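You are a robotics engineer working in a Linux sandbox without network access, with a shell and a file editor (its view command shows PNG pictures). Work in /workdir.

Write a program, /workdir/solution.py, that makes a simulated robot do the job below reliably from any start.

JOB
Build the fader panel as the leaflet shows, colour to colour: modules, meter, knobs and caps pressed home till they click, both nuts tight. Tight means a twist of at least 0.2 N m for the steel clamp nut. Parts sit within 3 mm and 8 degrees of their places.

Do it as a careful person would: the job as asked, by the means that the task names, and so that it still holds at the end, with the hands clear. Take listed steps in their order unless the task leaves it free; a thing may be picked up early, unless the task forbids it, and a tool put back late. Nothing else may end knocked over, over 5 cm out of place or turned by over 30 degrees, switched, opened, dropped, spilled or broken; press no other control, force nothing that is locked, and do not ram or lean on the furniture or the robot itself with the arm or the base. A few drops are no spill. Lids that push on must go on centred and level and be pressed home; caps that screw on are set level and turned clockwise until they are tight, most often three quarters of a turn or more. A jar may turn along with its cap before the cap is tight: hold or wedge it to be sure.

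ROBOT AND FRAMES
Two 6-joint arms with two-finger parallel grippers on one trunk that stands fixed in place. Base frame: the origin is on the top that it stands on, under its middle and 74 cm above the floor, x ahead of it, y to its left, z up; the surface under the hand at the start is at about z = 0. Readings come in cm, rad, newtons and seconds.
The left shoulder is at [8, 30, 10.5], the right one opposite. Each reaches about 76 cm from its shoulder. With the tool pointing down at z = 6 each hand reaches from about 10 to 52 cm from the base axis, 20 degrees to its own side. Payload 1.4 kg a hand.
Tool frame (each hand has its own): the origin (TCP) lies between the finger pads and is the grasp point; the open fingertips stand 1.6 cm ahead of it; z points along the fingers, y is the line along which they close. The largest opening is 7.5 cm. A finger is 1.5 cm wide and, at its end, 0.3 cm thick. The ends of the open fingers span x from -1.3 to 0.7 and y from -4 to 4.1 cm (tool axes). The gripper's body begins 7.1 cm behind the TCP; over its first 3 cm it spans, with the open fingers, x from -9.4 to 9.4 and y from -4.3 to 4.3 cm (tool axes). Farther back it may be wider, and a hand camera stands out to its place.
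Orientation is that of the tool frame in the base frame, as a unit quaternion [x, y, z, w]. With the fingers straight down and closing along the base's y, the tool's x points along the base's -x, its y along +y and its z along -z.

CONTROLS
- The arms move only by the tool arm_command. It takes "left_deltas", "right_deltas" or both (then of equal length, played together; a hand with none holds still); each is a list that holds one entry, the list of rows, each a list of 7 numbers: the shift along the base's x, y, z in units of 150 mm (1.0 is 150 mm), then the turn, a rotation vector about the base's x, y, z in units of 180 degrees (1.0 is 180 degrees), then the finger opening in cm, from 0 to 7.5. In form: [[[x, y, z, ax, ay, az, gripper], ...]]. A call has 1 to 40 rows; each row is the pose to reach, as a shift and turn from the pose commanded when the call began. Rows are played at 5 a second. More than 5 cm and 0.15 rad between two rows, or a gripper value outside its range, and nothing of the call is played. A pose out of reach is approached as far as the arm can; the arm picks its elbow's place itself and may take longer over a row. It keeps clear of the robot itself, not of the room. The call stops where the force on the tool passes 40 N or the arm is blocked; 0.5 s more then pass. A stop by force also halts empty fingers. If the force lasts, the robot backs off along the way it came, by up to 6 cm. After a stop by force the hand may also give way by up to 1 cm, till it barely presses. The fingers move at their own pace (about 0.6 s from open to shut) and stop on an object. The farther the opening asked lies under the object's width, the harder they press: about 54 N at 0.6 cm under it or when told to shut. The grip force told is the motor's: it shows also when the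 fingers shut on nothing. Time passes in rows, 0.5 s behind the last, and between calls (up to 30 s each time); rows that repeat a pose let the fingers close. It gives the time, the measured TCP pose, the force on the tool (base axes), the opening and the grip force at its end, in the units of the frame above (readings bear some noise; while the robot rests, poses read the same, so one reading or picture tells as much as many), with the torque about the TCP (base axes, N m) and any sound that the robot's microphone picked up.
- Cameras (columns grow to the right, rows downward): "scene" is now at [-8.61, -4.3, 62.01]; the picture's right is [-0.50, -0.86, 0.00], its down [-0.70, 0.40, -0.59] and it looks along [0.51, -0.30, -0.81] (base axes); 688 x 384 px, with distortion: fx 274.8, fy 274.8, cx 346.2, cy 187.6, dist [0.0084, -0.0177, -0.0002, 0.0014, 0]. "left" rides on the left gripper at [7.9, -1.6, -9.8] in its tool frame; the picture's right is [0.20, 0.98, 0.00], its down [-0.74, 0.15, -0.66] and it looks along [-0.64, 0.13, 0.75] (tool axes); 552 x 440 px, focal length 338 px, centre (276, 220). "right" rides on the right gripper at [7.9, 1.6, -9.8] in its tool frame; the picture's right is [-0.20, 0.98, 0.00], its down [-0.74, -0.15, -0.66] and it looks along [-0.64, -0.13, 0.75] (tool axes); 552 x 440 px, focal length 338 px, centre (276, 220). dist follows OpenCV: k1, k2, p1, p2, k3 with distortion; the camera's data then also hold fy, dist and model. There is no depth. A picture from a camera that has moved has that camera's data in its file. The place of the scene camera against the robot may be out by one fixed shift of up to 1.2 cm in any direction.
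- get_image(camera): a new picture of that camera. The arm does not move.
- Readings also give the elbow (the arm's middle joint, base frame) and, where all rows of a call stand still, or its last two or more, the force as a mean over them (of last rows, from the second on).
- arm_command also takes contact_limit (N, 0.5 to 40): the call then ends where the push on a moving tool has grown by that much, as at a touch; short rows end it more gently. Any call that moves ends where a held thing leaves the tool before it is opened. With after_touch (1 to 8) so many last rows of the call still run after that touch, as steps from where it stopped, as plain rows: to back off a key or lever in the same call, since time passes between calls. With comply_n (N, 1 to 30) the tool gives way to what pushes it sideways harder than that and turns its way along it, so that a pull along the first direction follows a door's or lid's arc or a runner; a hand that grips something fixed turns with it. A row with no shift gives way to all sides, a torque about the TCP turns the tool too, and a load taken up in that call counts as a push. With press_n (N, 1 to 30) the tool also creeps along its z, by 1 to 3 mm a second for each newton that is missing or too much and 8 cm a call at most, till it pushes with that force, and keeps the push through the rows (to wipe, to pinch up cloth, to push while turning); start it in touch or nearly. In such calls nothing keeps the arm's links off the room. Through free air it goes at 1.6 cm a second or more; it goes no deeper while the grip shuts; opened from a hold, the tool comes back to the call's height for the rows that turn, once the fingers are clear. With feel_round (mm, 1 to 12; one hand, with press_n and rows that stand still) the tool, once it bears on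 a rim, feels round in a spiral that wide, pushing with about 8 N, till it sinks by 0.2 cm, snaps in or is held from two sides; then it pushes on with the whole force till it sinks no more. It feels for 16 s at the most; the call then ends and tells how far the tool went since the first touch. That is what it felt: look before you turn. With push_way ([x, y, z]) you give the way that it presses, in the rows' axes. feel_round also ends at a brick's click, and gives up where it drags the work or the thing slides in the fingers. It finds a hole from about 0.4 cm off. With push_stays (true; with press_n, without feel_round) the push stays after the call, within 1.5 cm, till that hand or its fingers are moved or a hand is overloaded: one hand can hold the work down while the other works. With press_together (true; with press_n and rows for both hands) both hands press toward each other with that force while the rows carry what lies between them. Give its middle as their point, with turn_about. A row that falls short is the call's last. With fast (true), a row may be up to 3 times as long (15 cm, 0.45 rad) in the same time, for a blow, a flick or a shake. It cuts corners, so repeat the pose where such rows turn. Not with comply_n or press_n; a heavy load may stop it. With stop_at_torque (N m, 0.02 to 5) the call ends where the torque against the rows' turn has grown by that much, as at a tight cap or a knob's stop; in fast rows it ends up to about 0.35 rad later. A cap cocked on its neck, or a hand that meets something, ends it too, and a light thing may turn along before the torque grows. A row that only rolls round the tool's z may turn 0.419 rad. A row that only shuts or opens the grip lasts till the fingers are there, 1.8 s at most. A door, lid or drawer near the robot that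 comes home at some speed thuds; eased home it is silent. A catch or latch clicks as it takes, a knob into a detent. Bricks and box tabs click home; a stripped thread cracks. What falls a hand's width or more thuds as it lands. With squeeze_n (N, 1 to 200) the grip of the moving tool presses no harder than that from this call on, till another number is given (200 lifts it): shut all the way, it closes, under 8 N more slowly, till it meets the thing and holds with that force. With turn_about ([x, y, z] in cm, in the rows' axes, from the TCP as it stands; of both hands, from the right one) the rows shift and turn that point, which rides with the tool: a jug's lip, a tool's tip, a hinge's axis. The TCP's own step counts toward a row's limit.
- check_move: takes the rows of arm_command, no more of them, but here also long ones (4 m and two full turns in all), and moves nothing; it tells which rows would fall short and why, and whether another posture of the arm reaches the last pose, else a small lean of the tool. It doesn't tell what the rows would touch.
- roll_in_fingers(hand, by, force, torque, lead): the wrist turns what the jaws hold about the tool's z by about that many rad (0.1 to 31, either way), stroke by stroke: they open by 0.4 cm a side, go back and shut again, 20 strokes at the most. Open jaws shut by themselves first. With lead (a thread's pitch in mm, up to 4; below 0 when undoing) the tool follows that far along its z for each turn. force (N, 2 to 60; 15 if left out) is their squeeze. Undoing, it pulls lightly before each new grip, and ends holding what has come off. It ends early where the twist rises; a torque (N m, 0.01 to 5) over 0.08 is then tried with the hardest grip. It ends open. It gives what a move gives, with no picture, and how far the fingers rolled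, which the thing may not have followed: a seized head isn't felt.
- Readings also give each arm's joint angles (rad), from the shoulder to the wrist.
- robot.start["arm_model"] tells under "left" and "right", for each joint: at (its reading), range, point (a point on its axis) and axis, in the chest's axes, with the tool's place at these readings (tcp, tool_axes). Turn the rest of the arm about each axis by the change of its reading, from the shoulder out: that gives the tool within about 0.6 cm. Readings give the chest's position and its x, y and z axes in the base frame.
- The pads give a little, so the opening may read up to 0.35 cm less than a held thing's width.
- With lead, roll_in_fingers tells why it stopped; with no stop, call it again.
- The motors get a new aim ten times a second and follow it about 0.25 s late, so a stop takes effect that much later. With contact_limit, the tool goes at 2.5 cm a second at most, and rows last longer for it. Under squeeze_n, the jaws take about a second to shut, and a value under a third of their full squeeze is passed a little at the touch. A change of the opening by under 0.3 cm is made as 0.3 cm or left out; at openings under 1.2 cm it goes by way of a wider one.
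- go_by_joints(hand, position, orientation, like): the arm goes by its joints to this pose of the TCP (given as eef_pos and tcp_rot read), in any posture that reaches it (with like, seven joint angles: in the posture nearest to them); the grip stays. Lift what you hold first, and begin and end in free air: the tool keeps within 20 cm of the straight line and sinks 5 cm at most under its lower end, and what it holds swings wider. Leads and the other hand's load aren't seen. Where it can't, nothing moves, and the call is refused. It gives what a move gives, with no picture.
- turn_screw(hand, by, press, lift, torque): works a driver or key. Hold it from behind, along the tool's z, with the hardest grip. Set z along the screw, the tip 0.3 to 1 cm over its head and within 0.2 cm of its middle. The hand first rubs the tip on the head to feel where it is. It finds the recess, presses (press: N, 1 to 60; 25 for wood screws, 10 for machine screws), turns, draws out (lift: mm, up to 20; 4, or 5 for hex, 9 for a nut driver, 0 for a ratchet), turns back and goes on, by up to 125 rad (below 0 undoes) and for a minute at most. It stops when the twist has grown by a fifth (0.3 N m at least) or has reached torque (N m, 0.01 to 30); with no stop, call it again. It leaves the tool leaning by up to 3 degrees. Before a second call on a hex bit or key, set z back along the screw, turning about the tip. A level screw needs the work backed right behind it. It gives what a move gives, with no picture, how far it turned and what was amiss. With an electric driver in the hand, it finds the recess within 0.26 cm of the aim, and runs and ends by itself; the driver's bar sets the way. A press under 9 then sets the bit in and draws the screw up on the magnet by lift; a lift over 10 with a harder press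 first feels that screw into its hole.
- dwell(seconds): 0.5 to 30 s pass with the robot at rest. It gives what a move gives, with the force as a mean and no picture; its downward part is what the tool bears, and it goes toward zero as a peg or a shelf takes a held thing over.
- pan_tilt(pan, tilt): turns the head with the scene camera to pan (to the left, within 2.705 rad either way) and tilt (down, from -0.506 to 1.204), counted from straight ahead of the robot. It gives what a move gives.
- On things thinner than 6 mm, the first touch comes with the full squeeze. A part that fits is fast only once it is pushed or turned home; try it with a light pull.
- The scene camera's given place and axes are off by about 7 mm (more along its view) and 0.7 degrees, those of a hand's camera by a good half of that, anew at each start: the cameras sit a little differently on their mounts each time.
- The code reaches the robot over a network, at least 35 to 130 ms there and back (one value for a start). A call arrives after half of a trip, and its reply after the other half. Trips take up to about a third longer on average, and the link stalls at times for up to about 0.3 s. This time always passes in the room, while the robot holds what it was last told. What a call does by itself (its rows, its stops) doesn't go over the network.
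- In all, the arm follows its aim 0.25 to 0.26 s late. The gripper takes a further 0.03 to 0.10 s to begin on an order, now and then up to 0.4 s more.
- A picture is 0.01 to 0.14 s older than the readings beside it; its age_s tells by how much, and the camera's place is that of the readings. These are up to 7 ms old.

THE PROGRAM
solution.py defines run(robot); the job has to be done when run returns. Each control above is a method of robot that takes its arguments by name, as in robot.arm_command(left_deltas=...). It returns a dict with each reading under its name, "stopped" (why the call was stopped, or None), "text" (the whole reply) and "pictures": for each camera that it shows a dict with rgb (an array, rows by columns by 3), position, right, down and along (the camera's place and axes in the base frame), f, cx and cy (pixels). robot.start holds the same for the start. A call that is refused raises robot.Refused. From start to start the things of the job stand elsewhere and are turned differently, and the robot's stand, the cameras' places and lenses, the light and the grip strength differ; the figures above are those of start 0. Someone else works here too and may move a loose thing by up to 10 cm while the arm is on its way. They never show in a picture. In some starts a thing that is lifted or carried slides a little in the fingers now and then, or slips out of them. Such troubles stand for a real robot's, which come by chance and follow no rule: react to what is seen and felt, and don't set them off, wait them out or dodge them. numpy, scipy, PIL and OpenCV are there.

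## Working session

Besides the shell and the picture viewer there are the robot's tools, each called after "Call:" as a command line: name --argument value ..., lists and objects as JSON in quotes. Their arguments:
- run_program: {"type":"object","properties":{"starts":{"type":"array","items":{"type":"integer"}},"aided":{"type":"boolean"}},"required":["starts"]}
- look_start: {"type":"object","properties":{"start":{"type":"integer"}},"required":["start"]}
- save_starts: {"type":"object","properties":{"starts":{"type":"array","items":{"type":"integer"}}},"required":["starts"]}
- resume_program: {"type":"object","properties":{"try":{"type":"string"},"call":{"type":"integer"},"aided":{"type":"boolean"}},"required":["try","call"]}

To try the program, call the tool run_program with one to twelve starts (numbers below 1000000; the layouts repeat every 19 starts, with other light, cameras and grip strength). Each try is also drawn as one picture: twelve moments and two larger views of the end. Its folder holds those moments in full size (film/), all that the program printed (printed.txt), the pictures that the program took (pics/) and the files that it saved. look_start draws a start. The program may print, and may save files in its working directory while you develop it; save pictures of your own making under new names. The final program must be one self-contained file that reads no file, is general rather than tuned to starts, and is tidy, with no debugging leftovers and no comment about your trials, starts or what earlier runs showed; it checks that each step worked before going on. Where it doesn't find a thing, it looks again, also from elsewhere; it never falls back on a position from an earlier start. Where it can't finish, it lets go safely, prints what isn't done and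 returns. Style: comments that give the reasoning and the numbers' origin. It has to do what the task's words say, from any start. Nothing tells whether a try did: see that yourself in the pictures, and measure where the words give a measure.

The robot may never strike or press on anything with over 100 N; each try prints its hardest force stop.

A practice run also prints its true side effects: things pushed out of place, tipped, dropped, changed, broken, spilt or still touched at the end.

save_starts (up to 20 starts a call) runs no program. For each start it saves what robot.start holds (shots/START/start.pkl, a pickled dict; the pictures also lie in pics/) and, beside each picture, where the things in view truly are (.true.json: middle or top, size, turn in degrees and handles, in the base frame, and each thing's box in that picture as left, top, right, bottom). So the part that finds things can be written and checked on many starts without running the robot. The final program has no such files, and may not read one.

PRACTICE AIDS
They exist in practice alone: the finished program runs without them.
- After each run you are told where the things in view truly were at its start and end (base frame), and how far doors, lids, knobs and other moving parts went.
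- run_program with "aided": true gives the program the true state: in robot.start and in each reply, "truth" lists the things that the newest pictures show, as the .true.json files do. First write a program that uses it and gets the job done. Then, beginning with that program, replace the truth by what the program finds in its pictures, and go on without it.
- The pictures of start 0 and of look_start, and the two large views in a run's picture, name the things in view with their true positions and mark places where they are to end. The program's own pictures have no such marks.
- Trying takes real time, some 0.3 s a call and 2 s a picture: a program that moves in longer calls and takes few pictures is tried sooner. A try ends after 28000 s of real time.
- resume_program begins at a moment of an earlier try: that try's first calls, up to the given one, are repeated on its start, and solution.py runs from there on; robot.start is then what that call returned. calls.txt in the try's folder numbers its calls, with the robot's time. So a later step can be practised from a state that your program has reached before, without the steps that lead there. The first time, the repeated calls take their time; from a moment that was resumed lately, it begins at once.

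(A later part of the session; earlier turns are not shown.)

```bash
cd /workdir; cat src/HEAD.txt src/a_geometry.py src/c_models.py
```

```text
"""Builds the fader panel: four modules, the meter, the clamp bar with its two nuts, knobs and caps.

The arms' readings are off by up to a centimetre and the parts fit to half a millimetre, so
the work goes by the hand cameras. Edge models of the console and the parts are fitted to
their pictures. Sightings of the console calibrate each arm; over the console, one picture
shows both the held part and its place, which takes the arm's errors out of the aim.

Each part is looked at from close by, taken, aimed, dipped to see whether it enters, pressed
until it clicks, and looked at once more after the fingers have left. A part that lies on its
side or beyond the right arm's reach is first laid down better.
"""
import contextlib
import functools
import itertools
import time  # DEV

import cv2
import numpy as np
from scipy.spatial import ConvexHull
from scipy.spatial.transform import Rotation

# ---------------------------------------------------------------------------
# Poses are 4 x 4 matrices; lengths are in cm, angles in rad.
# ---------------------------------------------------------------------------

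DEG = np.pi / 180
EX, EY, EZ = np.eye(3)


def unit(v):
    v = np.asarray(v, float)
    return v / np.maximum(np.linalg.norm(v, axis=-1, keepdims=True), 1e-12)


def rotation(vector):
    """The matrix of a rotation vector, or of each of many."""
    vector = np.asarray(vector, float)
    return cv2.Rodrigues(vector.reshape(3, 1))[0] if vector.ndim == 1 else Rotation.from_rotvec(vector).as_matrix()


def rotation_vector(R):
    return Rotation.from_matrix(R).as_rotvec()


def pose(position=(0, 0, 0), R=np.eye(3)):
    """One pose, or an array of them."""
    T = np.zeros(np.broadcast_shapes(np.shape(position)[:-1], R.shape[:-2]) + (4, 4))
    T[..., :3, :3], T[..., :3, 3], T[..., 3, 3] = R, position, 1
    return T


def flat_pose(x, y, z, yaw=0.0):
    return pose((x, y, z), rotation(yaw * EZ))


def turn(vector):
    return pose(R=rotation(vector))


def inverse(T):
    return pose(-T[:3, :3].T @ T[:3, 3], T[:3, :3].T)


def apply(T, points):
    return np.asarray(points, float) @ T[:3, :3].T + T[:3, 3]


def shifted(T, by):
    """T moved by a vector of the outer frame."""
    return pose(by) @ T


def small_pose(six):
    """The pose of a shift and a rotation vector."""
    return pose(six[:3], rotation(six[3:]))


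def six_of(T):
    return np.r_[T[:3, 3], rotation_vector(T[:3, :3])]


def gap(A, B):
    """Shift and turn, in the outer frame's axes, that bring pose A to pose B."""
    return np.r_[B[:3, 3] - A[:3, 3], rotation_vector(B[:3, :3] @ A[:3, :3].T)]


def nudged(T, six):
    """The converse of gap()."""
    return pose(T[:3, 3] + six[:3], rotation(six[3:]) @ T[:3, :3])


def yaw_of(T):
    return np.arctan2(T[1, 0] - T[0, 1], T[0, 0] + T[1, 1])


def wrap(angle):
    return (angle + np.pi) % (2 * np.pi) - np.pi


def angle_between(a, b):
    return np.arccos(np.clip(unit(a) @ unit(b), -1, 1))


def adjoint(T):
    """Carries small motions (shift, turn) from the axes of T into the outer frame."""
    A = np.zeros((6, 6))
    A[:3, :3] = A[3:, 3:] = T[:3, :3]
    A[:3, 3:] = np.cross(T[:3, 3], T[:3, :3].T).T
    return A


def spread(frame, shift, twist):
    """Covariance of a pose that is uncertain along and about the axes of frame."""
    S = adjoint(frame) * np.r_[np.broadcast_to(shift, 3), np.broadcast_to(twist, 3)]
    return S @ S.T


def carried(T, covariance):
    return adjoint(T) @ covariance @ adjoint(T).T
from b_vision import *

# ---------------------------------------------------------------------------
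# The things of the job. Sizes are triangulated from hand camera pictures.
# Each frame has its origin in the middle of the thing's underside, z up.
# ---------------------------------------------------------------------------

COLOURS = ("red", "yellow", "blue", "green")  # the bays, from left (+y) to right
MAT = 1.0  # top of the parts board over the table
DECK = 4.37  # top of the console over the table
BAY_FLOOR = 1.95
MODULE_SEAT = 2.055  # a module hangs by its face plate, just clear of the floor
BAY_Y = {colour: (1.5 - i) * 4.2 for i, colour in enumerate(COLOURS)}
PLATE = 2.68  # top of a module's face plate
POST_X = {"knob": 5.3, "fader cap": -2.59, "keycap": -6.72}
STUD_X, STUD_Y, STUD_TOP = 8.3, 9.7, 7.12
METER_X, METER_Y = -2.0, -13.3


def console_shape():
    """Origin on the table under the middle of the four bays; the studs are towards +x."""
    s = Shape(0.5)
    s.box(-10.19, 10.19, -17.19, 11.19, MAT, DECK)
    s.solids = [box_solid((x0, -17.19, MAT), (x1, 11.19, DECK)) for x0, x1 in ((-10.19, -7.57), (7.57, 10.19))]
    walls = [11.19]
    for colour, y in BAY_Y.items():
        s.pocket(-7.57, 7.57, y - 1.87, y + 1.87, DECK)
        s.patch(-1.02, 5.02, y - 0.42, y + 0.42, BAY_FLOOR, "yellow", weight=0.5)
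        s.patch(-9.97, -8.85, y - 1.71, y + 1.71, DECK, colour)
        walls += [y + 1.87, y - 1.87]
    walls.append(-17.19)
    s.solids += [box_solid((-10.19, a, MAT), (10.19, b, DECK)) for a, b in zip(walls[1::2], walls[::2])]
    s.pocket(METER_X - 3.37, METER_X + 3.37, METER_Y - 2.37, METER_Y + 2.37, DECK)
    for side in (1, -1):
        s.shaft(STUD_X, side * STUD_Y, DECK, STUD_TOP - 0.2, 0.295, weight=0.5)
    return s


def module_shape(colour):
    s = Shape(0.4)
    s.box(-8.58, 8.58, -2.035, 2.035, PLATE - 0.31, PLATE, colour="light", edges="tb")
    s.box(-7.45, 7.45, -1.78, 1.78, 0, PLATE - 0.31, edges="sb", weight=0.5)
    s.box(0.65, 2.56, -1.27, 1.27, PLATE, 4.11, colour=colour)
    x = POST_X["fader cap"]
    s.patch(x - 2.57, x + 2.57, -0.16, 0.16, PLATE, "dark")
    s.step = 0.25
    s.box(x - 0.7, x + 0.7, -0.405, 0.405, PLATE, 2.73, colour="dark", edges="tb")
    s.box(x - 0.375, x + 0.375, -0.145, 0.145, 2.73, 3.57, edges="t", weight=0.3)
    x = POST_X["keycap"]
    s.box(x - 0.712, x + 0.712, -0.712, 0.712, PLATE, 2.73, colour="dark", edges="tb")
    s.box(x - 0.241, x + 0.241, -0.241, 0.241, 2.73, 3.425, colour=colour, edges="ts")
    x = POST_X["knob"]
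    s.ring(x, 0, 2.87, 0.56, weight=0.5)
    s.shaft(x, 0, 2.87, 3.7, 0.295, weight=0.3)
    return s


def meter_shape(colour=None):
    s = Shape(0.4)
    s.box(-3.6, 3.6, -2.58, 2.58, 1.91, 3.49, round_by=0.19)
    s.box(-3.26, 3.26, -2.26, 2.26, 0, 1.91, edges="sb")
    s.patch(-0.9, 2.89, -2.207, 2.207, 3.49, "light")
    s.step = 0.2
    s.disc(-2.1, 0, 3.49, 0.36, "light")
    return s


def bar_shape(colour=None):
    s = Shape(0.5)
    s.box(-1.0, 1.0, -10.79, 10.79, 0, 0.88)
    s.step = 0.2
    for side in (1, -1):
        s.disc(0, side * STUD_Y, 0.88, 0.34, "dark")
    return s


def gripper_solids(opening):
    """What the hand camera sees of fingers and gripper, in the tool's frame."""
    tip = [(0.78, -0.08, 1.45), (0.78, 0.3, 1.45), (-0.55, -0.08, 1.4), (-0.55, 0.3, 1.4)]
    knee = [(0.78, 0.76, -1.38), (0.78, 0.05, -1.38), (-2.9, 0.05, -1.38), (-1, 0.76, -1.38)]
    base = [(0.78, 2.45, -5), (0.78, 2.45, -7), (0.78, 0.25, -7), (-7, 0.25, -6), (-7, 0.25, -7), (-3, 2.45, -7)]
    solids = [box_solid((-5, -7, -9), (0.85, 7, -6.4))]
    for side in (1, -1):
        solids += [Solid((np.array(part) + (0, opening / 2, 0)) * (1, side, 1)) for part in (tip + knee, knee + base)]
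    return solids


def finger_shape(hand, opening):
    """The edges of the fingers that the hand camera sees clearly; it sits off to one side."""
    s = Shape(0.25)
    near = 1 if hand == "right" else -1
    for side in (1, -1):
        out = side * EY

        def edge(a, b, face1, face2):
            a, b = ((np.array(p) + (0, opening / 2, 0)) * (1, side, 1) for p in (a, b))
            s.line(a, b, unit(face1), unit(face2))

        edge((0.73, 0.277, 1.4), (0.73, 0.735, -1.38), EX, out + 0.2 * EZ - 0.4 * EX)
        edge((0.73, 0.735, -1.38), (0.73, 2.3, -5.09), EX, out + 0.5 * EZ - 0.4 * EX)
        if side != near or opening > 4:
            edge((-0.54, -0.056, 1.4), (-5.2, 0.23, -4), -out, EZ - EX)
            edge((0.73, -0.056, 1.4), (-0.54, -0.056, 1.4), -out, EZ)
        elif opening < 2.2:
            edge((0.73, -0.056, 1.4), (0.73, 0.28, -5.2), EX, -out)
    return s


def knob_shape(colour):
    s = Shape(0.2)
    s.shaft(0, 0, 0.88, 1.55, 0.793, colour)
    s.shaft(0, 0, 0.02, 0.88, 0.79)
    s.ring(0, 0, 1.55, 0.793, outline=colour)
    s.ring(0, 0, 0.02, 0.79, up=-EZ)
    s.disc(0, 0, 0, 0.31, None, up=-EZ, weight=0.2)
    point, along, out = s.round_points(0, 0, 0.88, 0.793)
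    s.add(point, along, out, out, EZ, crease=colour, weight=3)
    return s


def fader_shape(colour):
    s = Shape(0.2)
    s.box(-1.191, 1.191, -0.684, 0.684, 0.01, 1.28, colour=colour)
    s.patch(-0.1, 0.1, -0.656, 0.656, 1.32, "light")
    return s


def key_shape(colour):
    s = Shape(0.2)
    s.box(-0.931, 0.931, -0.931, 0.931, 0.02, 1.065, colour=colour)
    s.patch(-0.559, 0.559, -0.559, 0.559, 1.115, "light")
    return s


def nut_shape(colour=None):
    """A knurled head on a collar. Its faces mirror the room, but the chamfer is lighter than both."""
    s = Shape(0.22)
    s.shaft(0, 0, 0.36, 1.146, 1.27, weight=0.5)
    s.shaft(0, 0, 0, 0.36, 0.75, weight=0.3)
    s.solids.append(Solid(s.solids[0].corners * (0.95, 0.95, 1) + 0.154 * EZ))
    s.ring(0, 0, 1.3, 1.22, weight=2, crease="dark")
    point, along, out = s.round_points(0, 0, 1.146, 1.255)
    s.add(point, along, out, out, -EZ, crease="dark", weight=2)
    s.ring(0, 0, 0.36, 1.255, up=-EZ, weight=0.5)
    s.ring(0, 0, 0, 0.75, up=-EZ, weight=0.5)
    s.disc(0, 0, 1.3, 0.318, None)
    s.disc(0, 0, 0, 0.318, None, up=-EZ)
    return s


class Kind:
    """A sort of part.

    mark    its point that is easy to spot in a picture
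    turns   in how many ways, round its z, it is the same; round ones get 24
    rests   its other ways of lying on a level, as turns from upright
    grips   (middle, closing direction, width) for the fingers
    bite    how far past that middle the fingertips may go
    seat    its height over the table when it is home
    brim    the height at which it meets its recess or post
    foot    half the length and width of what has to fit there
    play    how far off that may be set down
    """

    def __init__(self, name, shape_of, mark, turns, rests, grips, bite, seat, brim, foot, play):
        self.name, self.mark, self.turns = name, np.array(mark, float), turns
        self.shapes = {colour: shape_of(colour) for colour in COLOURS + (None,)}
        self.corners = np.concatenate([s.corners for s in self.shapes[None].solids])
        self.middle = (self.corners.min(axis=0) + self.corners.max(axis=0)) / 2
        self.small = bool(np.ptp(self.corners, axis=0).max() < 3)
        self.limit = 0.55 if self.small else 0.4  # of the doubt with which it is still taken for found
        self.rests = [np.eye(3)] + [rotation(v) for v in rests]
        self.grips = [(np.array(p, float), axis, width) for p, axis, width in grips]
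        self.bite, self.seat, self.brim, self.play = bite, seat, brim, play
        self.feet = np.array([(x, y, 0) for x in (foot[0], -foot[0]) for y in (foot[1], -foot[1])], float)
        # Points all over it, for tests of clearance.
        points = np.r_[self.corners, self.shapes[None].point]
        self.points = points[np.unique(np.rint(points / 0.9), axis=0, return_index=True)[1]]
        self.spins = np.array([turn(2 * np.pi * k / turns * EZ) for k in range(turns)])

    def plain(self, T):
        """Of the like poses of a round part, the one with y level."""
        if self.turns < 24:
            return T
        z = T[:3, 2]
        y = unit(np.cross(EZ, z) if abs(z[2]) < 0.99 else np.cross(z, EX))
        R = np.c_[np.cross(y, z), y, z]
        return pose(apply(T, self.middle) - R @ self.middle, R)


def round_grips(z, width):
    return [((0, 0, z), rotation(k * np.pi / 12 * EZ) @ EY, width) for k in range(12)]


SIDE_X, SIDE_Y, OVER = np.pi / 2 * EX, np.pi / 2 * EY, np.pi * EY
PANEL = MODULE_SEAT + PLATE
MODULE = Kind("module", module_shape, (1.6, 0, 3.7), 1, [1.47 * EX, -1.47 * EX],
              [((1.6, 0, 3.45), EY, 2.55), ((1.6, 0, 3.45), EX, 1.92)],
              0.5, MODULE_SEAT, DECK, (7.45, 1.78), 0.1)
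METER = Kind("meter", meter_shape, (1.0, 0, 3.49), 1, [], [((0, 0, 2.7), EY, 5.16)],
             0.5, 2.52, DECK, (3.26, 2.26), 0.1)
BAR = Kind("clamp bar", bar_shape, (0, STUD_Y, 0.88), 2, [],
           [((0, y, 0.44), EX, 2.0) for y in (0, 1.5, -1.5)], 0.25, PANEL, STUD_TOP, (0, STUD_Y), 0.07)
NUT = Kind("nut", nut_shape, (0, 0, 1.3), 24, [SIDE_Y, OVER],
           round_grips(0.8, 2.52) + [((0, 0, 0.65), EZ, 1.3)], 0.9, PANEL + 0.88, STUD_TOP, (0, 0), 0.07)
KNOB = Kind("knob", knob_shape, (0, 0, 1.22), 24, [SIDE_Y, OVER],
            round_grips(0.83, 1.6) + [((0, 0, 0.83), EZ, 1.66)], 0.9, 4.98, 5.82, (0, 0), 0.06)
FADER = Kind("fader cap", fader_shape, (0, 0, 0.65), 2, [SIDE_X, SIDE_Y, OVER],
             [((0, 0, 0.65), axis, width) for axis, width in ((EY, 1.4), (EX, 2.4), (EZ, 1.3))],
             0.9, 4.92, 5.65, (0.6, 0.3), 0.08)
KEY = Kind("keycap", key_shape, (0, 0, 0.55), 4, [SIDE_Y, OVER],
           [((0, 0, 0.55), axis, width) for axis, width in ((EY, 1.9), (EX, 1.9), (EZ, 1.1))],
           0.9, 4.94, 5.5, (0.4, 0.4), 0.055)
CAPS = (KNOB, FADER, KEY)
CONSOLE = console_shape()

# (kind, colour, x, y in the console's frame), step by step as the leaflet shows them.
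STEPS = [[(MODULE, colour, 0, y) for colour, y in BAY_Y.items()],
         [(METER, None, METER_X, METER_Y)],
         [(BAR, None, STUD_X, 0)],
         [(NUT, None, STUD_X, y) for y in (STUD_Y, -STUD_Y)],
         *([(kind, colour, POST_X[kind.name], y) for colour, y in BAY_Y.items()] for kind in CAPS)]
```

```bash
cd /workdir; cat src/d_arm.py src/e_space.py
```

```text
from c_models import *
from base import say  # DEV

# ---------------------------------------------------------------------------
# An arm: where it truly is, and how to get it to a pose in spite of friction.
# ---------------------------------------------------------------------------

OPEN = 7.5
TIP = 1.48  # the fingertips' place along the tool's z, from touching the console


class Chain:
    """The arm's joints, from robot.start["arm_model"]."""

    MOVING = [0, 1, 3, 4, 5, 6]  # the third of the seven readings is a dummy

    def __init__(self, start, hand):
        model = start["arm_model"][hand]
        chest = pose(start["chest position"], np.array(start["chest axes"]).T)
        self.at, self.range = (np.array(model[k])[self.MOVING] for k in ("at", "range"))
        self.points = apply(chest, np.array(model["point"])[self.MOVING])
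        self.axes = unit(np.array(model["axis"])[self.MOVING] @ chest[:3, :3].T)
        axes = Rotation.from_matrix(np.array(model["tool_axes"]).T).as_matrix()
        self.tool = chest @ pose(model["tcp"], axes)
        # With these readings the upper arm stands upright and the rest points along +x.
        self.square = np.array([0, 0, np.pi / 2, 0, np.pi / 2, 0])
        tool, axes, points = self.frames(self.square)
        self.sign = np.sign([axes[0, 2], axes[1, 1], axes[2, 1], axes[3, 1], axes[4, 2], axes[5, 0]])
        self.foot = points[0]
        wrist = np.array([points[4, 0], points[0, 1], points[5, 2]])
        self.wrist_in_tool = apply(inverse(tool), wrist)
        self.tool_axes = tool[:3, :3]
        # The arm's plane as complex numbers: outward + 1j * upward.
        plane = [complex(p[0] - self.foot[0], p[2]) for p in (*points[1:4], wrist)]
        self.shoulder, self.links = plane[0], np.diff(plane)

    def frames(self, q):
        """The tool's pose, and each joint's axis and a point on it; q may be an array of readings."""
        R, t = np.eye(3), np.zeros(3)
        axes, points = np.empty((2, 6, *np.shape(q)[:-1], 3))
        for j, angle in enumerate((np.asarray(q) - self.at).T):
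            axes[j], points[j] = R @ self.axes[j], R @ self.points[j] + t
            R = R @ rotation(np.multiply.outer(angle, self.axes[j]))
            t = points[j] - R @ self.points[j]
        return pose(t, R) @ self.tool, axes, points

    def forward(self, q):
        return self.frames(q)[0]

    def jacobian(self, q, point=None):
        """Shift of a point (the TCP if none is given) and turn, per rad of each joint."""
        T, axes, points = self.frames(q)
        return np.r_[np.cross(axes, (T[:3, 3] if point is None else point) - points).T, axes.T]

    def solve(self, T):
        """Joint angles (elbow up) for a tool pose or an array of them; NaN where the arm is too short."""
        x, y, z = np.moveaxis(T[..., :3, :3] @ self.wrist_in_tool + T[..., :3, 3] - self.foot * (1, 1, 0), -1, 0)
        heading = np.arctan2(y, x)
        R = np.moveaxis(T[..., :3, :3] @ self.tool_axes.T, (-2, -1), (0, 1))
        out = np.cos(heading) * R[0] + np.sin(heading) * R[1]
        across = np.cos(heading) * R[1] - np.sin(heading) * R[0]
        pitch = np.arctan2(-R[2, 0], out[0])
        swing = np.arcsin(np.clip(across[0], -1, 1))
        roll = np.arctan2(-across[2], across[1])
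        upper, fore, hand = self.links
        span = np.hypot(x, y) + 1j * z - self.shoulder - hand * np.exp(-1j * pitch)
        bend = (abs(span) ** 2 - abs(upper) ** 2 - abs(fore) ** 2) / (2 * abs(upper) * abs(fore))
        elbow = np.arccos(np.clip(bend, -1, 1)) + np.angle(fore / upper)
        lift = np.angle((upper + fore * np.exp(-1j * elbow)) / span)
        angles = np.stack([heading, lift, elbow, wrap(pitch - lift - elbow), swing, roll], axis=-1)
        return np.where(np.abs(bend)[..., None] < 1, self.square + self.sign * angles, np.nan)

    def leeway(self, q):
        """How near (rad) the joints come to their ends; below 0 where they can't get there."""
        return np.nan_to_num(np.minimum(q - self.range[:, 0], self.range[:, 1] - q).min(axis=-1), nan=-1)

    def within(self, q, margin):
        return np.clip(q, self.range[:, 0] + margin, self.range[:, 1] - margin)

    def weight_torque(self, q):
        """Rough torque (N m) of the arm's own weight on each joint; it only scales the sag."""
        T, axes, p = self.frames(q)
        centres = np.array([(p[1] + p[2]) / 2, (p[2] + p[3]) / 2, p[3], p[4], apply(T, -11 * EZ)])
        weights = np.triu(np.tile([13.7, 9.8, 4.4, 3.9, 8.8], (6, 1)), -1)
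        levers = weights @ centres - weights.sum(1)[:, None] * p
        return (axes[:, 1] * levers[:, 0] - axes[:, 0] * levers[:, 1]) / 100


class Calibration:
    """What lies between the joint readings and the true poses of tool and camera.

    A state is (readings, the side of its backlash that each joint is on).
    """

    ZERO, FOOT, SAG, LASH, MOUNT = (slice(k, k + 6) for k in range(0, 30, 6))
    # Usual values and their spread. The task gives 2 to 6 degrees for the tool and about
    # 4 mm for the camera; sag (rad per N m) and backlash are from pictures of the console.
    USUAL = np.r_[np.zeros(12), np.array([0, 0, 0, 0.4, 0.7, 0]) * DEG,
                  np.array([0.15, 0.04, 0.02, 0.05, 0.08, 0.09]) * DEG, np.zeros(6)]
    SPREAD = np.r_[np.array([1.5, 1.5, 1.5, 2.5, 2.5, 2.5]) * DEG, 1.3, 1.3, 0.6, np.array([0.25, 0.25, 0.8]) * DEG,
                   np.array([0.001, 0.05, 0.08, 0.3, 0.3, 0.1]) * DEG, np.full(6, 0.05 * DEG),
                   np.full(3, 0.3), np.full(3, 0.3 * DEG)]
    # The right camera in its tool frame; the left one is its mirror image.
    RIGHT_MOUNT = small_pose(np.array([7.87, 1.623, -9.853, -0.5154, -0.6319, 1.6895]))

    def __init__(self, chain, hand):
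        self.chain = chain
        self.design = self.RIGHT_MOUNT
        if hand == "left":
            self.design = np.diag([1, -1, 1, 1]) @ self.design @ np.diag([-1, 1, 1, 1])
        self.value, self.covariance = self.USUAL.copy(), np.diag(self.SPREAD ** 2)
        self.sightings = []
        self.drift = np.eye(4)  # what the last picture showed beyond the model; it holds only near there

    @property
    def mount(self):
        return self.design @ small_pose(self.value[self.MOUNT])

    def slack(self, q, side):
        """True joint angles less their readings."""
        v = self.value
        return v[self.ZERO] + v[self.SAG] * self.chain.weight_torque(q) - v[self.LASH] * side

    @property
    def base(self):
        return self.drift @ small_pose(self.value[self.FOOT])

    def tool(self, q, side=0.0):
        return self.base @ self.chain.forward(q + self.slack(q, side))

    def rough_readings(self, poses):
        """The joint readings for many poses at once, the sag left out."""
        return self.chain.solve(inverse(self.base) @ poses) - self.value[self.ZERO]

    def readings(self, T):
        """The joint readings with which the tool truly is at T, or None."""
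        q = self.rough_readings(T)
        return None if np.isnan(q[0]) else q - self.value[self.SAG] * self.chain.weight_torque(q)

    def expect(self, state, place):
        """A thing's pose in the camera, its change with each parameter, and its scatter.

        A state of None stands for a thing that is at that place in the tool's frame.
        """
        if state is None:
            J = np.c_[np.zeros((6, 24)), -np.eye(6)]
            return inverse(self.mount) @ place, J, spread(inverse(self.mount), 0.06, 0.25 * DEG)
        q, side = state
        back = inverse(self.tool(q, side) @ self.mount)
        joints = -adjoint(back @ self.base) @ self.chain.jacobian(q + self.slack(q, side), np.zeros(3))
        J = np.c_[joints, -adjoint(back), joints * self.chain.weight_torque(q), -joints * side, -np.eye(6)]
        # The readings come in steps of 0.1 degrees.
        scatter = joints @ joints.T * (0.06 * DEG) ** 2 + spread(np.eye(4), 0.02, 0.03 * DEG)
        return back @ place, J, scatter

    def prior(self, state, place):
        T, J, scatter = self.expect(state, place)
        return T, J @ self.covariance @ J.T + scatter

    def learn(self, state, place, fit):
        """Adds a sighting of a thing whose place is known, and solves for all of them anew."""
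        self.sightings.append((state, place, fit.T, np.linalg.inv(fit.information + 1e-3 * np.eye(6))))
        del self.sightings[12:-40]
        for _ in range(3 if len(self.sightings) < 8 else 1):
            H, g = np.diag(self.SPREAD ** -2), (self.USUAL - self.value) / self.SPREAD ** 2
            for state, place, seen, blur in self.sightings:
                T, J, scatter = self.expect(state, place)
                miss, W = six_of(seen @ inverse(T)), np.linalg.inv(scatter + blur)
                if seen is not fit.T:
                    W = W / max(1.0, miss @ W @ miss / 20)
                H, g = H + J.T @ W @ J, g + J.T @ W @ miss
            self.covariance = np.linalg.inv(H)
            self.value = self.value + self.covariance @ g


class Arm:
    """Drives one arm by its joints.

    A joint follows its command (aim) only when that leads it by more than its friction
    allows, so every move is commanded that much farther. The lead that each joint needs,
    backwards and forwards, is learnt from where the moves end.
    """

    DRAG = np.array([0.007, 0.016, 0.012, 0.009, 0.012, 0.009])  # rad, from step responses
    STIFFNESS = np.array([80, 85, 75, 7, 7, 7.0])  # N m per rad, from pressing on the console
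    SLIP = 0.0025  # rad: scatter of the place where a joint sticks again
    STEP = np.array([4.6, 0.14])  # a row may go 5 cm and 0.15 rad
    SUBSETS = np.array(list(itertools.product((0, 1), repeat=6)), bool)[1:]

    def __init__(self, robot, hand):
        self.robot, self.hand = robot, hand
        self.chain = Chain(robot.start, hand)
        self.model = Calibration(self.chain, hand)
        self.q, self.side = self.joints_in(robot.start), np.zeros(6)
        self.aim, self.aim_known = self.q.copy(), False
        self.leads = np.array([-self.DRAG, self.DRAG])
        self.grip, self.parked, self.load = OPEN, False, None
        self.clicks = 0
        self.read(robot.start)

    def joints_in(self, reply):
        return np.array(reply[self.hand + "_joint angles"])[Chain.MOVING]

    @property
    def lash(self):
        return np.maximum(self.model.value[Calibration.LASH], 2e-4)

    @property
    def state(self):
        return self.q.copy(), self.side.copy()

    @property
    def here(self):
        """The joint readings that stand for the present pose, backlash taken out."""
        return self.q - self.lash * self.side

    @property
    def tool(self):
        return self.model.tool(self.q, self.side)

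    def moved_to(self, q):
        self.side = np.clip(self.side + (q - self.q) / self.lash, -1, 1)
        self.q = q

    def read(self, reply):
        self.reply = reply
        self.moved_to(self.joints_in(reply))
        self.opening = reply[self.hand + "_opening"]
        self.force = np.array(reply.get(self.hand + "_mean force", reply[self.hand + "_wrist_force"]))  # DEV
        self.clicks += any(word in str(reply.get("heard")) for word in ("snap", "click"))
        return reply

    def relax(self):
        """Takes all push off the joints. It commands them outright, while rows only tell changes."""
        aim = self.chain.within(self.q + self.leads.mean(axis=0), 0.01)
        T = self.chain.forward(aim)
        try:
            self.read(self.robot.go_by_joints(hand=self.hand, position=T[:3, 3].tolist(),
                                              orientation=Rotation.from_matrix(T[:3, :3]).as_quat().tolist(),
                                              like=np.insert(aim, 2, 0.0).tolist()))
            self.aim, self.aim_known = aim, not self.reply["stopped"]
        except self.robot.Refused:
            # So near its own body, the arm has to leave by rows from the command that it has.
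            pass

    def rows(self, aims):
        origin = self.chain.forward(self.aim)
        return {self.hand + "_deltas": [[np.r_[gap(origin, self.chain.forward(aim)) / np.repeat([15, np.pi], 3),
                                               self.grip].tolist() for aim in aims]]}

    def spaced(self, last, path, rows=1.0):
        """The path with points put in between, so that no step is longer than that many rows may be."""
        steps = []
        for q in path:
            n, size = 0, 1.0
            while size >= 1:
                n = max(n + 1, int(n * size))
                between = [last + (q - last) * k / n for k in range(n + 1)]
                poses = [self.chain.forward(point) for point in between]
                size = max((np.linalg.norm(gap(A, B).reshape(2, 3), axis=1) / (rows * self.STEP)).max()
                           for A, B in zip(poses, poses[1:]))
            steps, last = steps + between[1:], q
        return steps

    def rest(self):
        """Waits until the arm has stopped swinging, which may take more than a second."""
        for _ in range(5):
            before = self.q
            self.read(self.robot.dwell(seconds=0.5))
            say('    rest', np.rint((self.q - before) * 1000)) if np.abs(self.q - before).max() > 0.015 else 0  # DEV
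            if np.abs(self.q - before).max() < 0.008:
                return

    def command(self, aims, free=True, **options):
        """Plays joint commands as rows. free tells that the tool touches nothing at the end."""
        steps, before = self.spaced(self.aim, aims, 3 if options.get("fast") else 1), self.q
        for first in range(0, len(steps), 40):
            part = steps[first:first + 40]
            reply = self.robot.arm_command(**self.rows(part), **options)
            if not reply["stopped"]:
                for aim in part[:-1]:
                    self.moved_to(np.clip(self.q, aim - self.leads[1], aim - self.leads[0]))
            self.aim = part[-1].copy()
            self.read(reply)
            # A stop or a row that falls short sets the command back to where the arm is.
            if reply["stopped"] or "out of reach" in reply["text"] or free and np.abs(self.aim - self.q).max() > 0.09:
                self.aim, self.aim_known = self.q.copy(), False
                return reply
        if free and np.abs(self.q - before).max() > 0.1:
            self.rest()
        if free and self.aim_known:
            lead = self.aim - self.q
            for way, sign in enumerate((-1, 1)):
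                # A joint that slid shows its lead; one that should have shows that it needs more.
                shown = ((np.abs(self.q - before) > 0.003) & (sign * self.side > 0.5) & (sign * lead > 0)
                         | (sign * (lead - self.leads[way]) > 0))
                change = np.clip(lead - self.leads[way], -0.008, 0.008)
                self.leads[way] = np.clip(self.leads[way] + 0.5 * shown * change, -3 * self.DRAG, 3 * self.DRAG)
        return reply

    def leading(self, path):
        """The commands with which the joints pass along a path of readings."""
< truncated 15 characters >ast, aim = [], self.here, self.q + self.leads.mean(axis=0)
        for q in path:
            moves = np.abs(q - last) > 0.001
            aim = np.where(moves, q + np.where(q > last, self.leads[1] + self.lash, self.leads[0] - self.lash), aim)
            last = np.where(moves, q, last)
            aims.append(aim)
        return aims

    def follow(self, path, **options):
        if not self.aim_known:
            self.relax()
        return self.command(self.leading(path), **options)

    def cruise(self, legs):
        """Follows paths one after the other. The soft arm swings about once a second,
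        and rows that are averaged over that time hardly set it off."""
        rows, last = [], self.here
        for leg in filter(len, legs):
            steps = [last] * 4 + self.spaced(last, leg, 0.95) + [leg[-1]] * 4
            rows, last = rows + [np.mean(steps[k:k + 5], axis=0) for k in range(len(steps) - 4)], leg[-1]
        self.follow(rows)

    def reaches(self, T, margin=0.05):
        """The readings for a pose, if no joint comes nearer than margin to its end."""
        q = self.model.readings(T)
        return None if q is None or self.chain.leeway(q) < margin else q

    def line(self, goal, step=1.5, origin=None):
        """The readings along the straight line to a pose; None if it leaves the arm's reach."""
        origin = self.tool if origin is None else origin
        way = gap(origin, goal)
        n = int(max(np.linalg.norm(way[:3]) / step, np.linalg.norm(way[3:]) / 0.1)) + 1
        path = [self.reaches(nudged(origin, way * k / n), 0.015) for k in range(1, n + 1)]
        return None if any(q is None for q in path) else path

    def settle(self, goal, shift=0.1, twist=1.0 * DEG, point=np.zeros(3), tries=6):
        """Small corrections until a point of the tool is near its goal; both bounds may be per axis."""
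        q = self.model.readings(goal)
        bounds = np.r_[np.broadcast_to(shift, 3), np.broadcast_to(twist, 3)]
        J = self.chain.jacobian(q, apply(self.chain.forward(q), point)) / bounds[:, None]
        for _ in range(tries):
            miss = J @ (q - self.here)
            if miss @ miss < 1:
                return
            # Each joint that is moved adds its scatter, so only those move that are worth it.
            best, step = miss @ miss, None
            for joints in self.SUBSETS:
                A = J[:, joints]
                change = np.linalg.solve(A.T @ A + np.eye(joints.sum()) / 0.05 ** 2, A.T @ miss)
                cost = ((miss - A @ change) ** 2).sum() + (A ** 2).sum() * self.SLIP ** 2
                if cost < best and np.abs(change).min() > 0.0011:
                    best, step = cost, np.eye(6)[:, joints] @ change
            if step is None:
                return
            self.follow([self.here + step])

    def lowered(self, q, point, depth):
        """Readings with a point of the tool that much lower, by the shoulder alone.

        That joint is level with the work, and while the others stick they add no scatter.
        """
        return q + np.eye(6)[1] * depth / -self.chain.jacobian(q, apply(self.chain.forward(q), point))[2, 1]

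    def pushing(self, q, point, force, twist=0.0):
        """The command with which a point of the tool, which is at the readings q, pushes down (N)
        and twists clockwise (N m)."""
        J = self.chain.jacobian(q, apply(self.chain.forward(q), point))
        torque = -force * J[2] / 100 - twist * J[5]
        drag = np.clip(torque / self.STIFFNESS, -self.DRAG, self.DRAG)
        return self.chain.within(q + self.leads.mean(axis=0) + drag + torque / self.STIFFNESS, 0.01)

    def set_grip(self, opening, **options):
        self.grip = float(np.clip(opening, 0, OPEN))
        return self.command([self.aim], free=False, **options)

    def picture(self):
        picture = Picture(self.robot.get_image(camera=self.hand)["pictures"][self.hand], self.hand)
        picture.state = self.state
        picture.camera = self.tool @ self.model.mount
        back = inverse(self.model.mount)
        picture.blockers = [solid.moved(back) for solid in gripper_solids(self.opening)]
        return picture
from d_arm import *

# ---------------------------------------------------------------------------
# What is in the hand's way, and ways round it.
# ---------------------------------------------------------------------------

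BOARD = (-11.6, 20.4, -43.2, 37.2)  # the parts board: x and y bounds in the console's frame


def post_solid(x, y, radius, z0, z1):
    angle = np.arange(8) * np.pi / 4
    return Solid([(x + 1.04 * radius * np.cos(a), y + 1.04 * radius * np.sin(a), z) for a in angle for z in (z0, z1)])


def room_solids(console, base=np.eye(4)):
    """Table, board, leaflet, walls and cloth as the scene camera shows them round the console,
    the last three with a centimetre to spare; then the robot's own mast and feet."""
    lean = 28 * np.tan(20 * DEG)
    room = [box_solid((BOARD[0], BOARD[2], -5), (BOARD[1], BOARD[3], MAT)),
            Solid([(x, y, z) for y in (-26, 20) for x, z in ((22.0, 0), (40, 0), (22.0 + lean, 28), (40, 28))]),
            box_solid((42, -100, 0), (60, 100, 90)), box_solid((-60, 65, 0), (60, 90, 90)),
            box_solid((-12, -80, 0), (14, -49, 7))]
    robot = [post_solid(0, 0, radius, 0, top) for radius, top in ((5.5, 6), (3.8, 11), (2.8, 70))]
    for y in (30, -30):
        robot += [box_solid((2.5, y - 10.2, 0), (9.8, y + 10.2, 0.5)), post_solid(6.2, y, 3.8, 0, 13)]
    table = box_solid((-100, -150, -9), (150, 150, 0))
    return [table] + [s.moved(console) for s in room] + [s.moved(base) for s in robot]


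@functools.lru_cache(maxsize=32)
def hand_points(opening):
    """Points on the hand (tool frame), and how much room to leave round each."""
    fingers = []
    for z in (TIP, 1.0, 0.5, 0.0, -0.7, -1.4, -2.5, -3.7, -5.0, -6.5):
        far = np.interp(z, (-6.5, -5.0, -3.7, TIP), (-9.2, -8.2, -5.3, -0.54))
        thick = np.interp(z, (-5.1, -1.4, TIP), (2.4, 0.74, 0.28))
        for share in np.linspace(0, 1, min(6, int((0.73 - far) / 0.7) + 2)):
            x, out = 0.73 + share * (far - 0.73), thick + share * (0.28 - thick)
            fingers += [(x, side * (opening / 2 + y), z) for side in (1, -1) for y in (0, out)]
    # The body's size is given for its first 3 cm; the wrist behind it is off the tool's axis.
    body = [(x, y, -7.1) for x in np.linspace(-9.4, 9.4, 9) for y in np.linspace(-4.3, 4.3, 5)]
    body += [(x, y, -11.5) for x in np.linspace(-9.4, 9.4, 5) for y in (-4.3, 0, 4.3)]
    body += [(x, y, z) for x in (-8.4, -4.4, -0.4) for y in (-4, 0, 4) for z in (-16, -21)]
    return np.array(fingers + body), np.r_[np.zeros(len(fingers)), np.full(len(body), 0.3)]


# The robot keeps a hand off its own body, going by its readings. These spheres on the right hand
# (x, y, z, radius) and the capsules in guard_room match check_move's answers to about 0.5 cm.
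FINGER_SPHERES = np.array([(0.3, 0.4, 2.6, 0), (-1.6, 0.5, 0.6, 0.8), (0.4, 0.3, 0.1, 1.2), (0.1, 1.1, -3.9, 1.7),
                           (-0.1, 1.9, -6.4, 1.7), (-2.7, 0.3, -1.7, 1.6), (-4.1, 0.5, -3.6, 2.0),
                           (-3.5, 2.6, -6.9, 1.1), (-6.9, 0.5, -6.3, 3.0)])  # y counts from the pad
HAND_SPHERES = np.array([(-11.2, 6.6, -10, 1.5), (-11.2, -6.6, -10, 1.5), (-0.3, 4, -8.1, 1.2), (-0.3, -4, -8.1, 1.2),
                         (-11.1, 1.8, -11.5, 1.7), (8.2, 2.1, -8, 1.6), (10.5, 1.4, -8.9, 0.2), (8.4, 1.8, -11.1, 2.3),
                         (3.9, 0.9, -13.2, 2.9), (-6, 0.6, -10.4, 4.2)])


def guard_room(chain, q, opening):
    """How far the hand is from where that guard stops it, at these readings or at each of many."""
    T, axes, (foot, shoulder, elbow, *_) = chain.frames(np.nan_to_num(q))
    finger = FINGER_SPHERES + (0, opening / 2, 0, 0)
    spheres = np.r_[finger, finger * (1, -1, 1, 1), HAND_SPHERES * (1, -np.sign(chain.foot[1]), 1, 1)]
    centres = np.moveaxis(spheres[:, :3] @ np.swapaxes(T[..., :3, :3], -1, -2) + T[..., None, :3, 3], -2, 0)
    foot, outward, up = foot * (1, 1, 0), unit((shoulder - foot) * (1, 1, 0)), unit(elbow - shoulder)
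    # (one end, the way to the other, radius): the mast and its drum; the arm's foot, shoulder and upper arm
    capsules = [(np.zeros(3), 70 * EZ, 0.3), (np.zeros(3), 4 * EZ, 4.6),
                *((foot + (1.5, -8.3, z), 16.6 * EY, 1.7) for z in (0.5, 2, 3.5, 5)),
                (foot + 10.6 * EZ - outward, 3 * outward, 4.1),
                (shoulder + 1.8 * up - 2.6 * np.cross(np.cross(EZ, outward), up), 24 * up, 4.8)]
    room = np.inf
    for end, along, radius in capsules:
        share = np.clip(((centres - end) * along).sum(-1) / (along * along).sum(-1), 0, 1)
        distance = np.linalg.norm(centres - end - share[..., None] * along, axis=-1)
        room = np.minimum(room, (distance.T - spheres[:, 3]).min(axis=-1) - radius)
    return room


class Obstacles:
    """Solids gathered for quick tests of many points."""

    def __init__(self, solids):
        self.solids = list(solids)
        self.low = np.array([s.corners.min(axis=0) for s in self.solids])
        self.high = np.array([s.corners.max(axis=0) for s in self.solids])

    def clearance(self, points, pad=0.0, most=3.0):
        """The least distance of the points from the solids, or most if it is more than that."""
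        near = ((self.low < points.max(axis=0) + most) & (self.high > points.min(axis=0) - most)).all(axis=1)
        solids = [s for s, is_near in zip(self.solids, near) if is_near]
        if not solids:
            return most
        planes = np.concatenate([s.planes for s in solids])
        first = np.cumsum([0] + [len(s.planes) for s in solids[:-1]])
        distance = np.maximum.reduceat(planes[:, :3] @ points.T + planes[:, 3:], first)
        return min(most, float((distance - pad).min()))

    def room(self, arm, q, opening, load=np.zeros((0, 3))):
        """The clearance of hand, load (points in the tool's frame), elbow and forearm at these readings."""
        points, pad = hand_points(round(opening, 1))
        joints = apply(arm.model.base, arm.chain.frames(q)[2][2:4])
        forearm = joints[0] + np.linspace(0, 1, 4)[:, None] * (joints[1] - joints[0])
        return min(self.clearance(apply(arm.model.tool(q), np.r_[points, load]), np.r_[pad, np.zeros(len(load))]),
                   self.clearance(forearm, 4.5, 8.0), guard_room(arm.chain, q, opening))

    def admit(self, T, opening, margin):
        """Whether the hand fits in at T, also if it is off sideways by margin."""
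        points, pad = hand_points(round(opening, 1))
        points = apply(T, points) + margin * np.array([EX, EY, -EX, -EY])[:, None]
        return self.clearance(points.reshape(-1, 3), np.tile(pad, 4), 0.5) > 0.1


def arm_solids(arm):
    """An arm as boxes, for the other one to keep away from and to know what it hides."""
    joints = arm.chain.frames(arm.q)[2]
    cube = np.array(list(itertools.product((-4, 4), repeat=3)))
    ends = [joints[1], joints[2], joints[3], apply(arm.tool, (-4.4, 0, -14))]
    links = [Solid(np.r_[a + cube, b + cube]) for a, b in zip(ends, ends[1:])]
    return links + [Solid(apply(arm.tool, hand_points(round(arm.opening, 1))[0])[::3])]


def raised(arm, q, height, way=EZ):
    """Readings with the TCP moved that far up, or along another way. The fingers lean outward
    as far as is needed to keep the wrist off its end and the elbow from stretching."""
    T = shifted(arm.model.tool(q), height * way)
    outward = unit((T[:3, 3] - arm.chain.foot) * (1, 1, 0))
    poses = pose(T[:3, 3], rotation(np.outer(np.arange(0, 50, 0.5) * DEG, np.cross(outward, EZ))) @ T[:3, :3])
    readings = np.nan_to_num(arm.model.rough_readings(poses))
    good = ((readings[:, 3] < arm.chain.range[3, 1] - 0.05) & (readings[:, 2] > min(q[2] - 0.02, 0.5))
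            & (np.abs(readings - q).max(axis=1) < 0.7))
    return arm.chain.within(arm.model.readings(poses[np.argmax(good)]), 0.04) if good.any() else q


SLANTS = EZ + rotation(np.outer(np.arange(8) * np.pi / 4, EZ))[:, 0]


def way_out(arm, q, room):
    """Readings that lead up from q in steps of 2 cm, at a slant where that gives more room."""
    path = [q]
    for _ in range(6):
        def merit(step):
            return -np.inf if step is path[-1] else min(room(step), 2.5)

        step = raised(arm, path[-1], 2)
        if merit(step) < 2.2:
            slanted = max((raised(arm, path[-1], 2, way) for way in SLANTS), key=merit)
            step = slanted if merit(slanted) > merit(step) + 0.3 else step
        path.append(step)
    return path


def plan_way(arm, goal, opening, solids, shunned, least=0):
    """Three paths of readings that lead to the goal (readings): up, across by the joints, and down.

    The fingers end with that opening. The way across also keeps out of the shunned solids.
    Up and down are at least that many steps long. None if no free way is found.
    """
    near, everything = Obstacles(solids), Obstacles(solids + shunned)
    load = arm.load.points if arm.load else np.zeros((0, 3))

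    def room(q):
        return everything.room(arm, q, max(arm.opening, opening), load)

    def free(a, b, margin):
        n = int(np.abs(b - a) @ (45, 35, 30, 22, 22, 14) / 2.5) + 1
        order = np.argsort(np.abs(np.arange(n + 1) - n / 2))
        return all(room(a + (b - a) * k / n) >= margin for k in order)

    rise = way_out(arm, arm.here, lambda q: near.room(arm, q, arm.opening, load))
    fall = way_out(arm, goal, lambda q: near.room(arm, q, arm.opening if arm.load else opening, load))
    rooms, random = [[room(q) for q in path] for path in (rise, fall)], np.random.default_rng(least)
    for margin in (2.0, 1.0, 0.3):
        for up, down in sorted(itertools.product(range(least, 7), repeat=2), key=sum):
            if min(rooms[0][up], rooms[1][down]) < margin:
                continue
            start, end = rise[up], fall[down]
            vias = [arm.chain.within((start + end) / 2 + random.normal(size=6) * (0.3, 0.3, 0.3, 0.2, 0.2, 0.6), 0.05)
                    for _ in range(30 if min(up, down) >= 3 and abs(up - down) in (0, 3) else 0)]
            across = [end] if free(start, end, margin) else next(
                ([via, via, end] for via in vias if free(start, via, margin) and free(via, end, margin)), None)
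            if across:
                return rise[1:up + 1], across, fall[:down][::-1]
    return None


DOWN = np.diag([-1.0, 1.0, -1.0])  # the tool's axes with the fingers down and the camera looking along +x


def tool_pose(position, yaw=0.0, tilt=0.0):
    """Fingers down, the camera looking towards yaw; a tilt swings the fingertips that way."""
    return pose(position, rotation(yaw * EZ) @ rotation(-tilt * EY) @ DOWN)


def turned(R, count):
    """A rotation, turned about the vertical in count equal steps."""
    return rotation(np.outer(np.arange(count) * 2 * np.pi / count, EZ)) @ R
```

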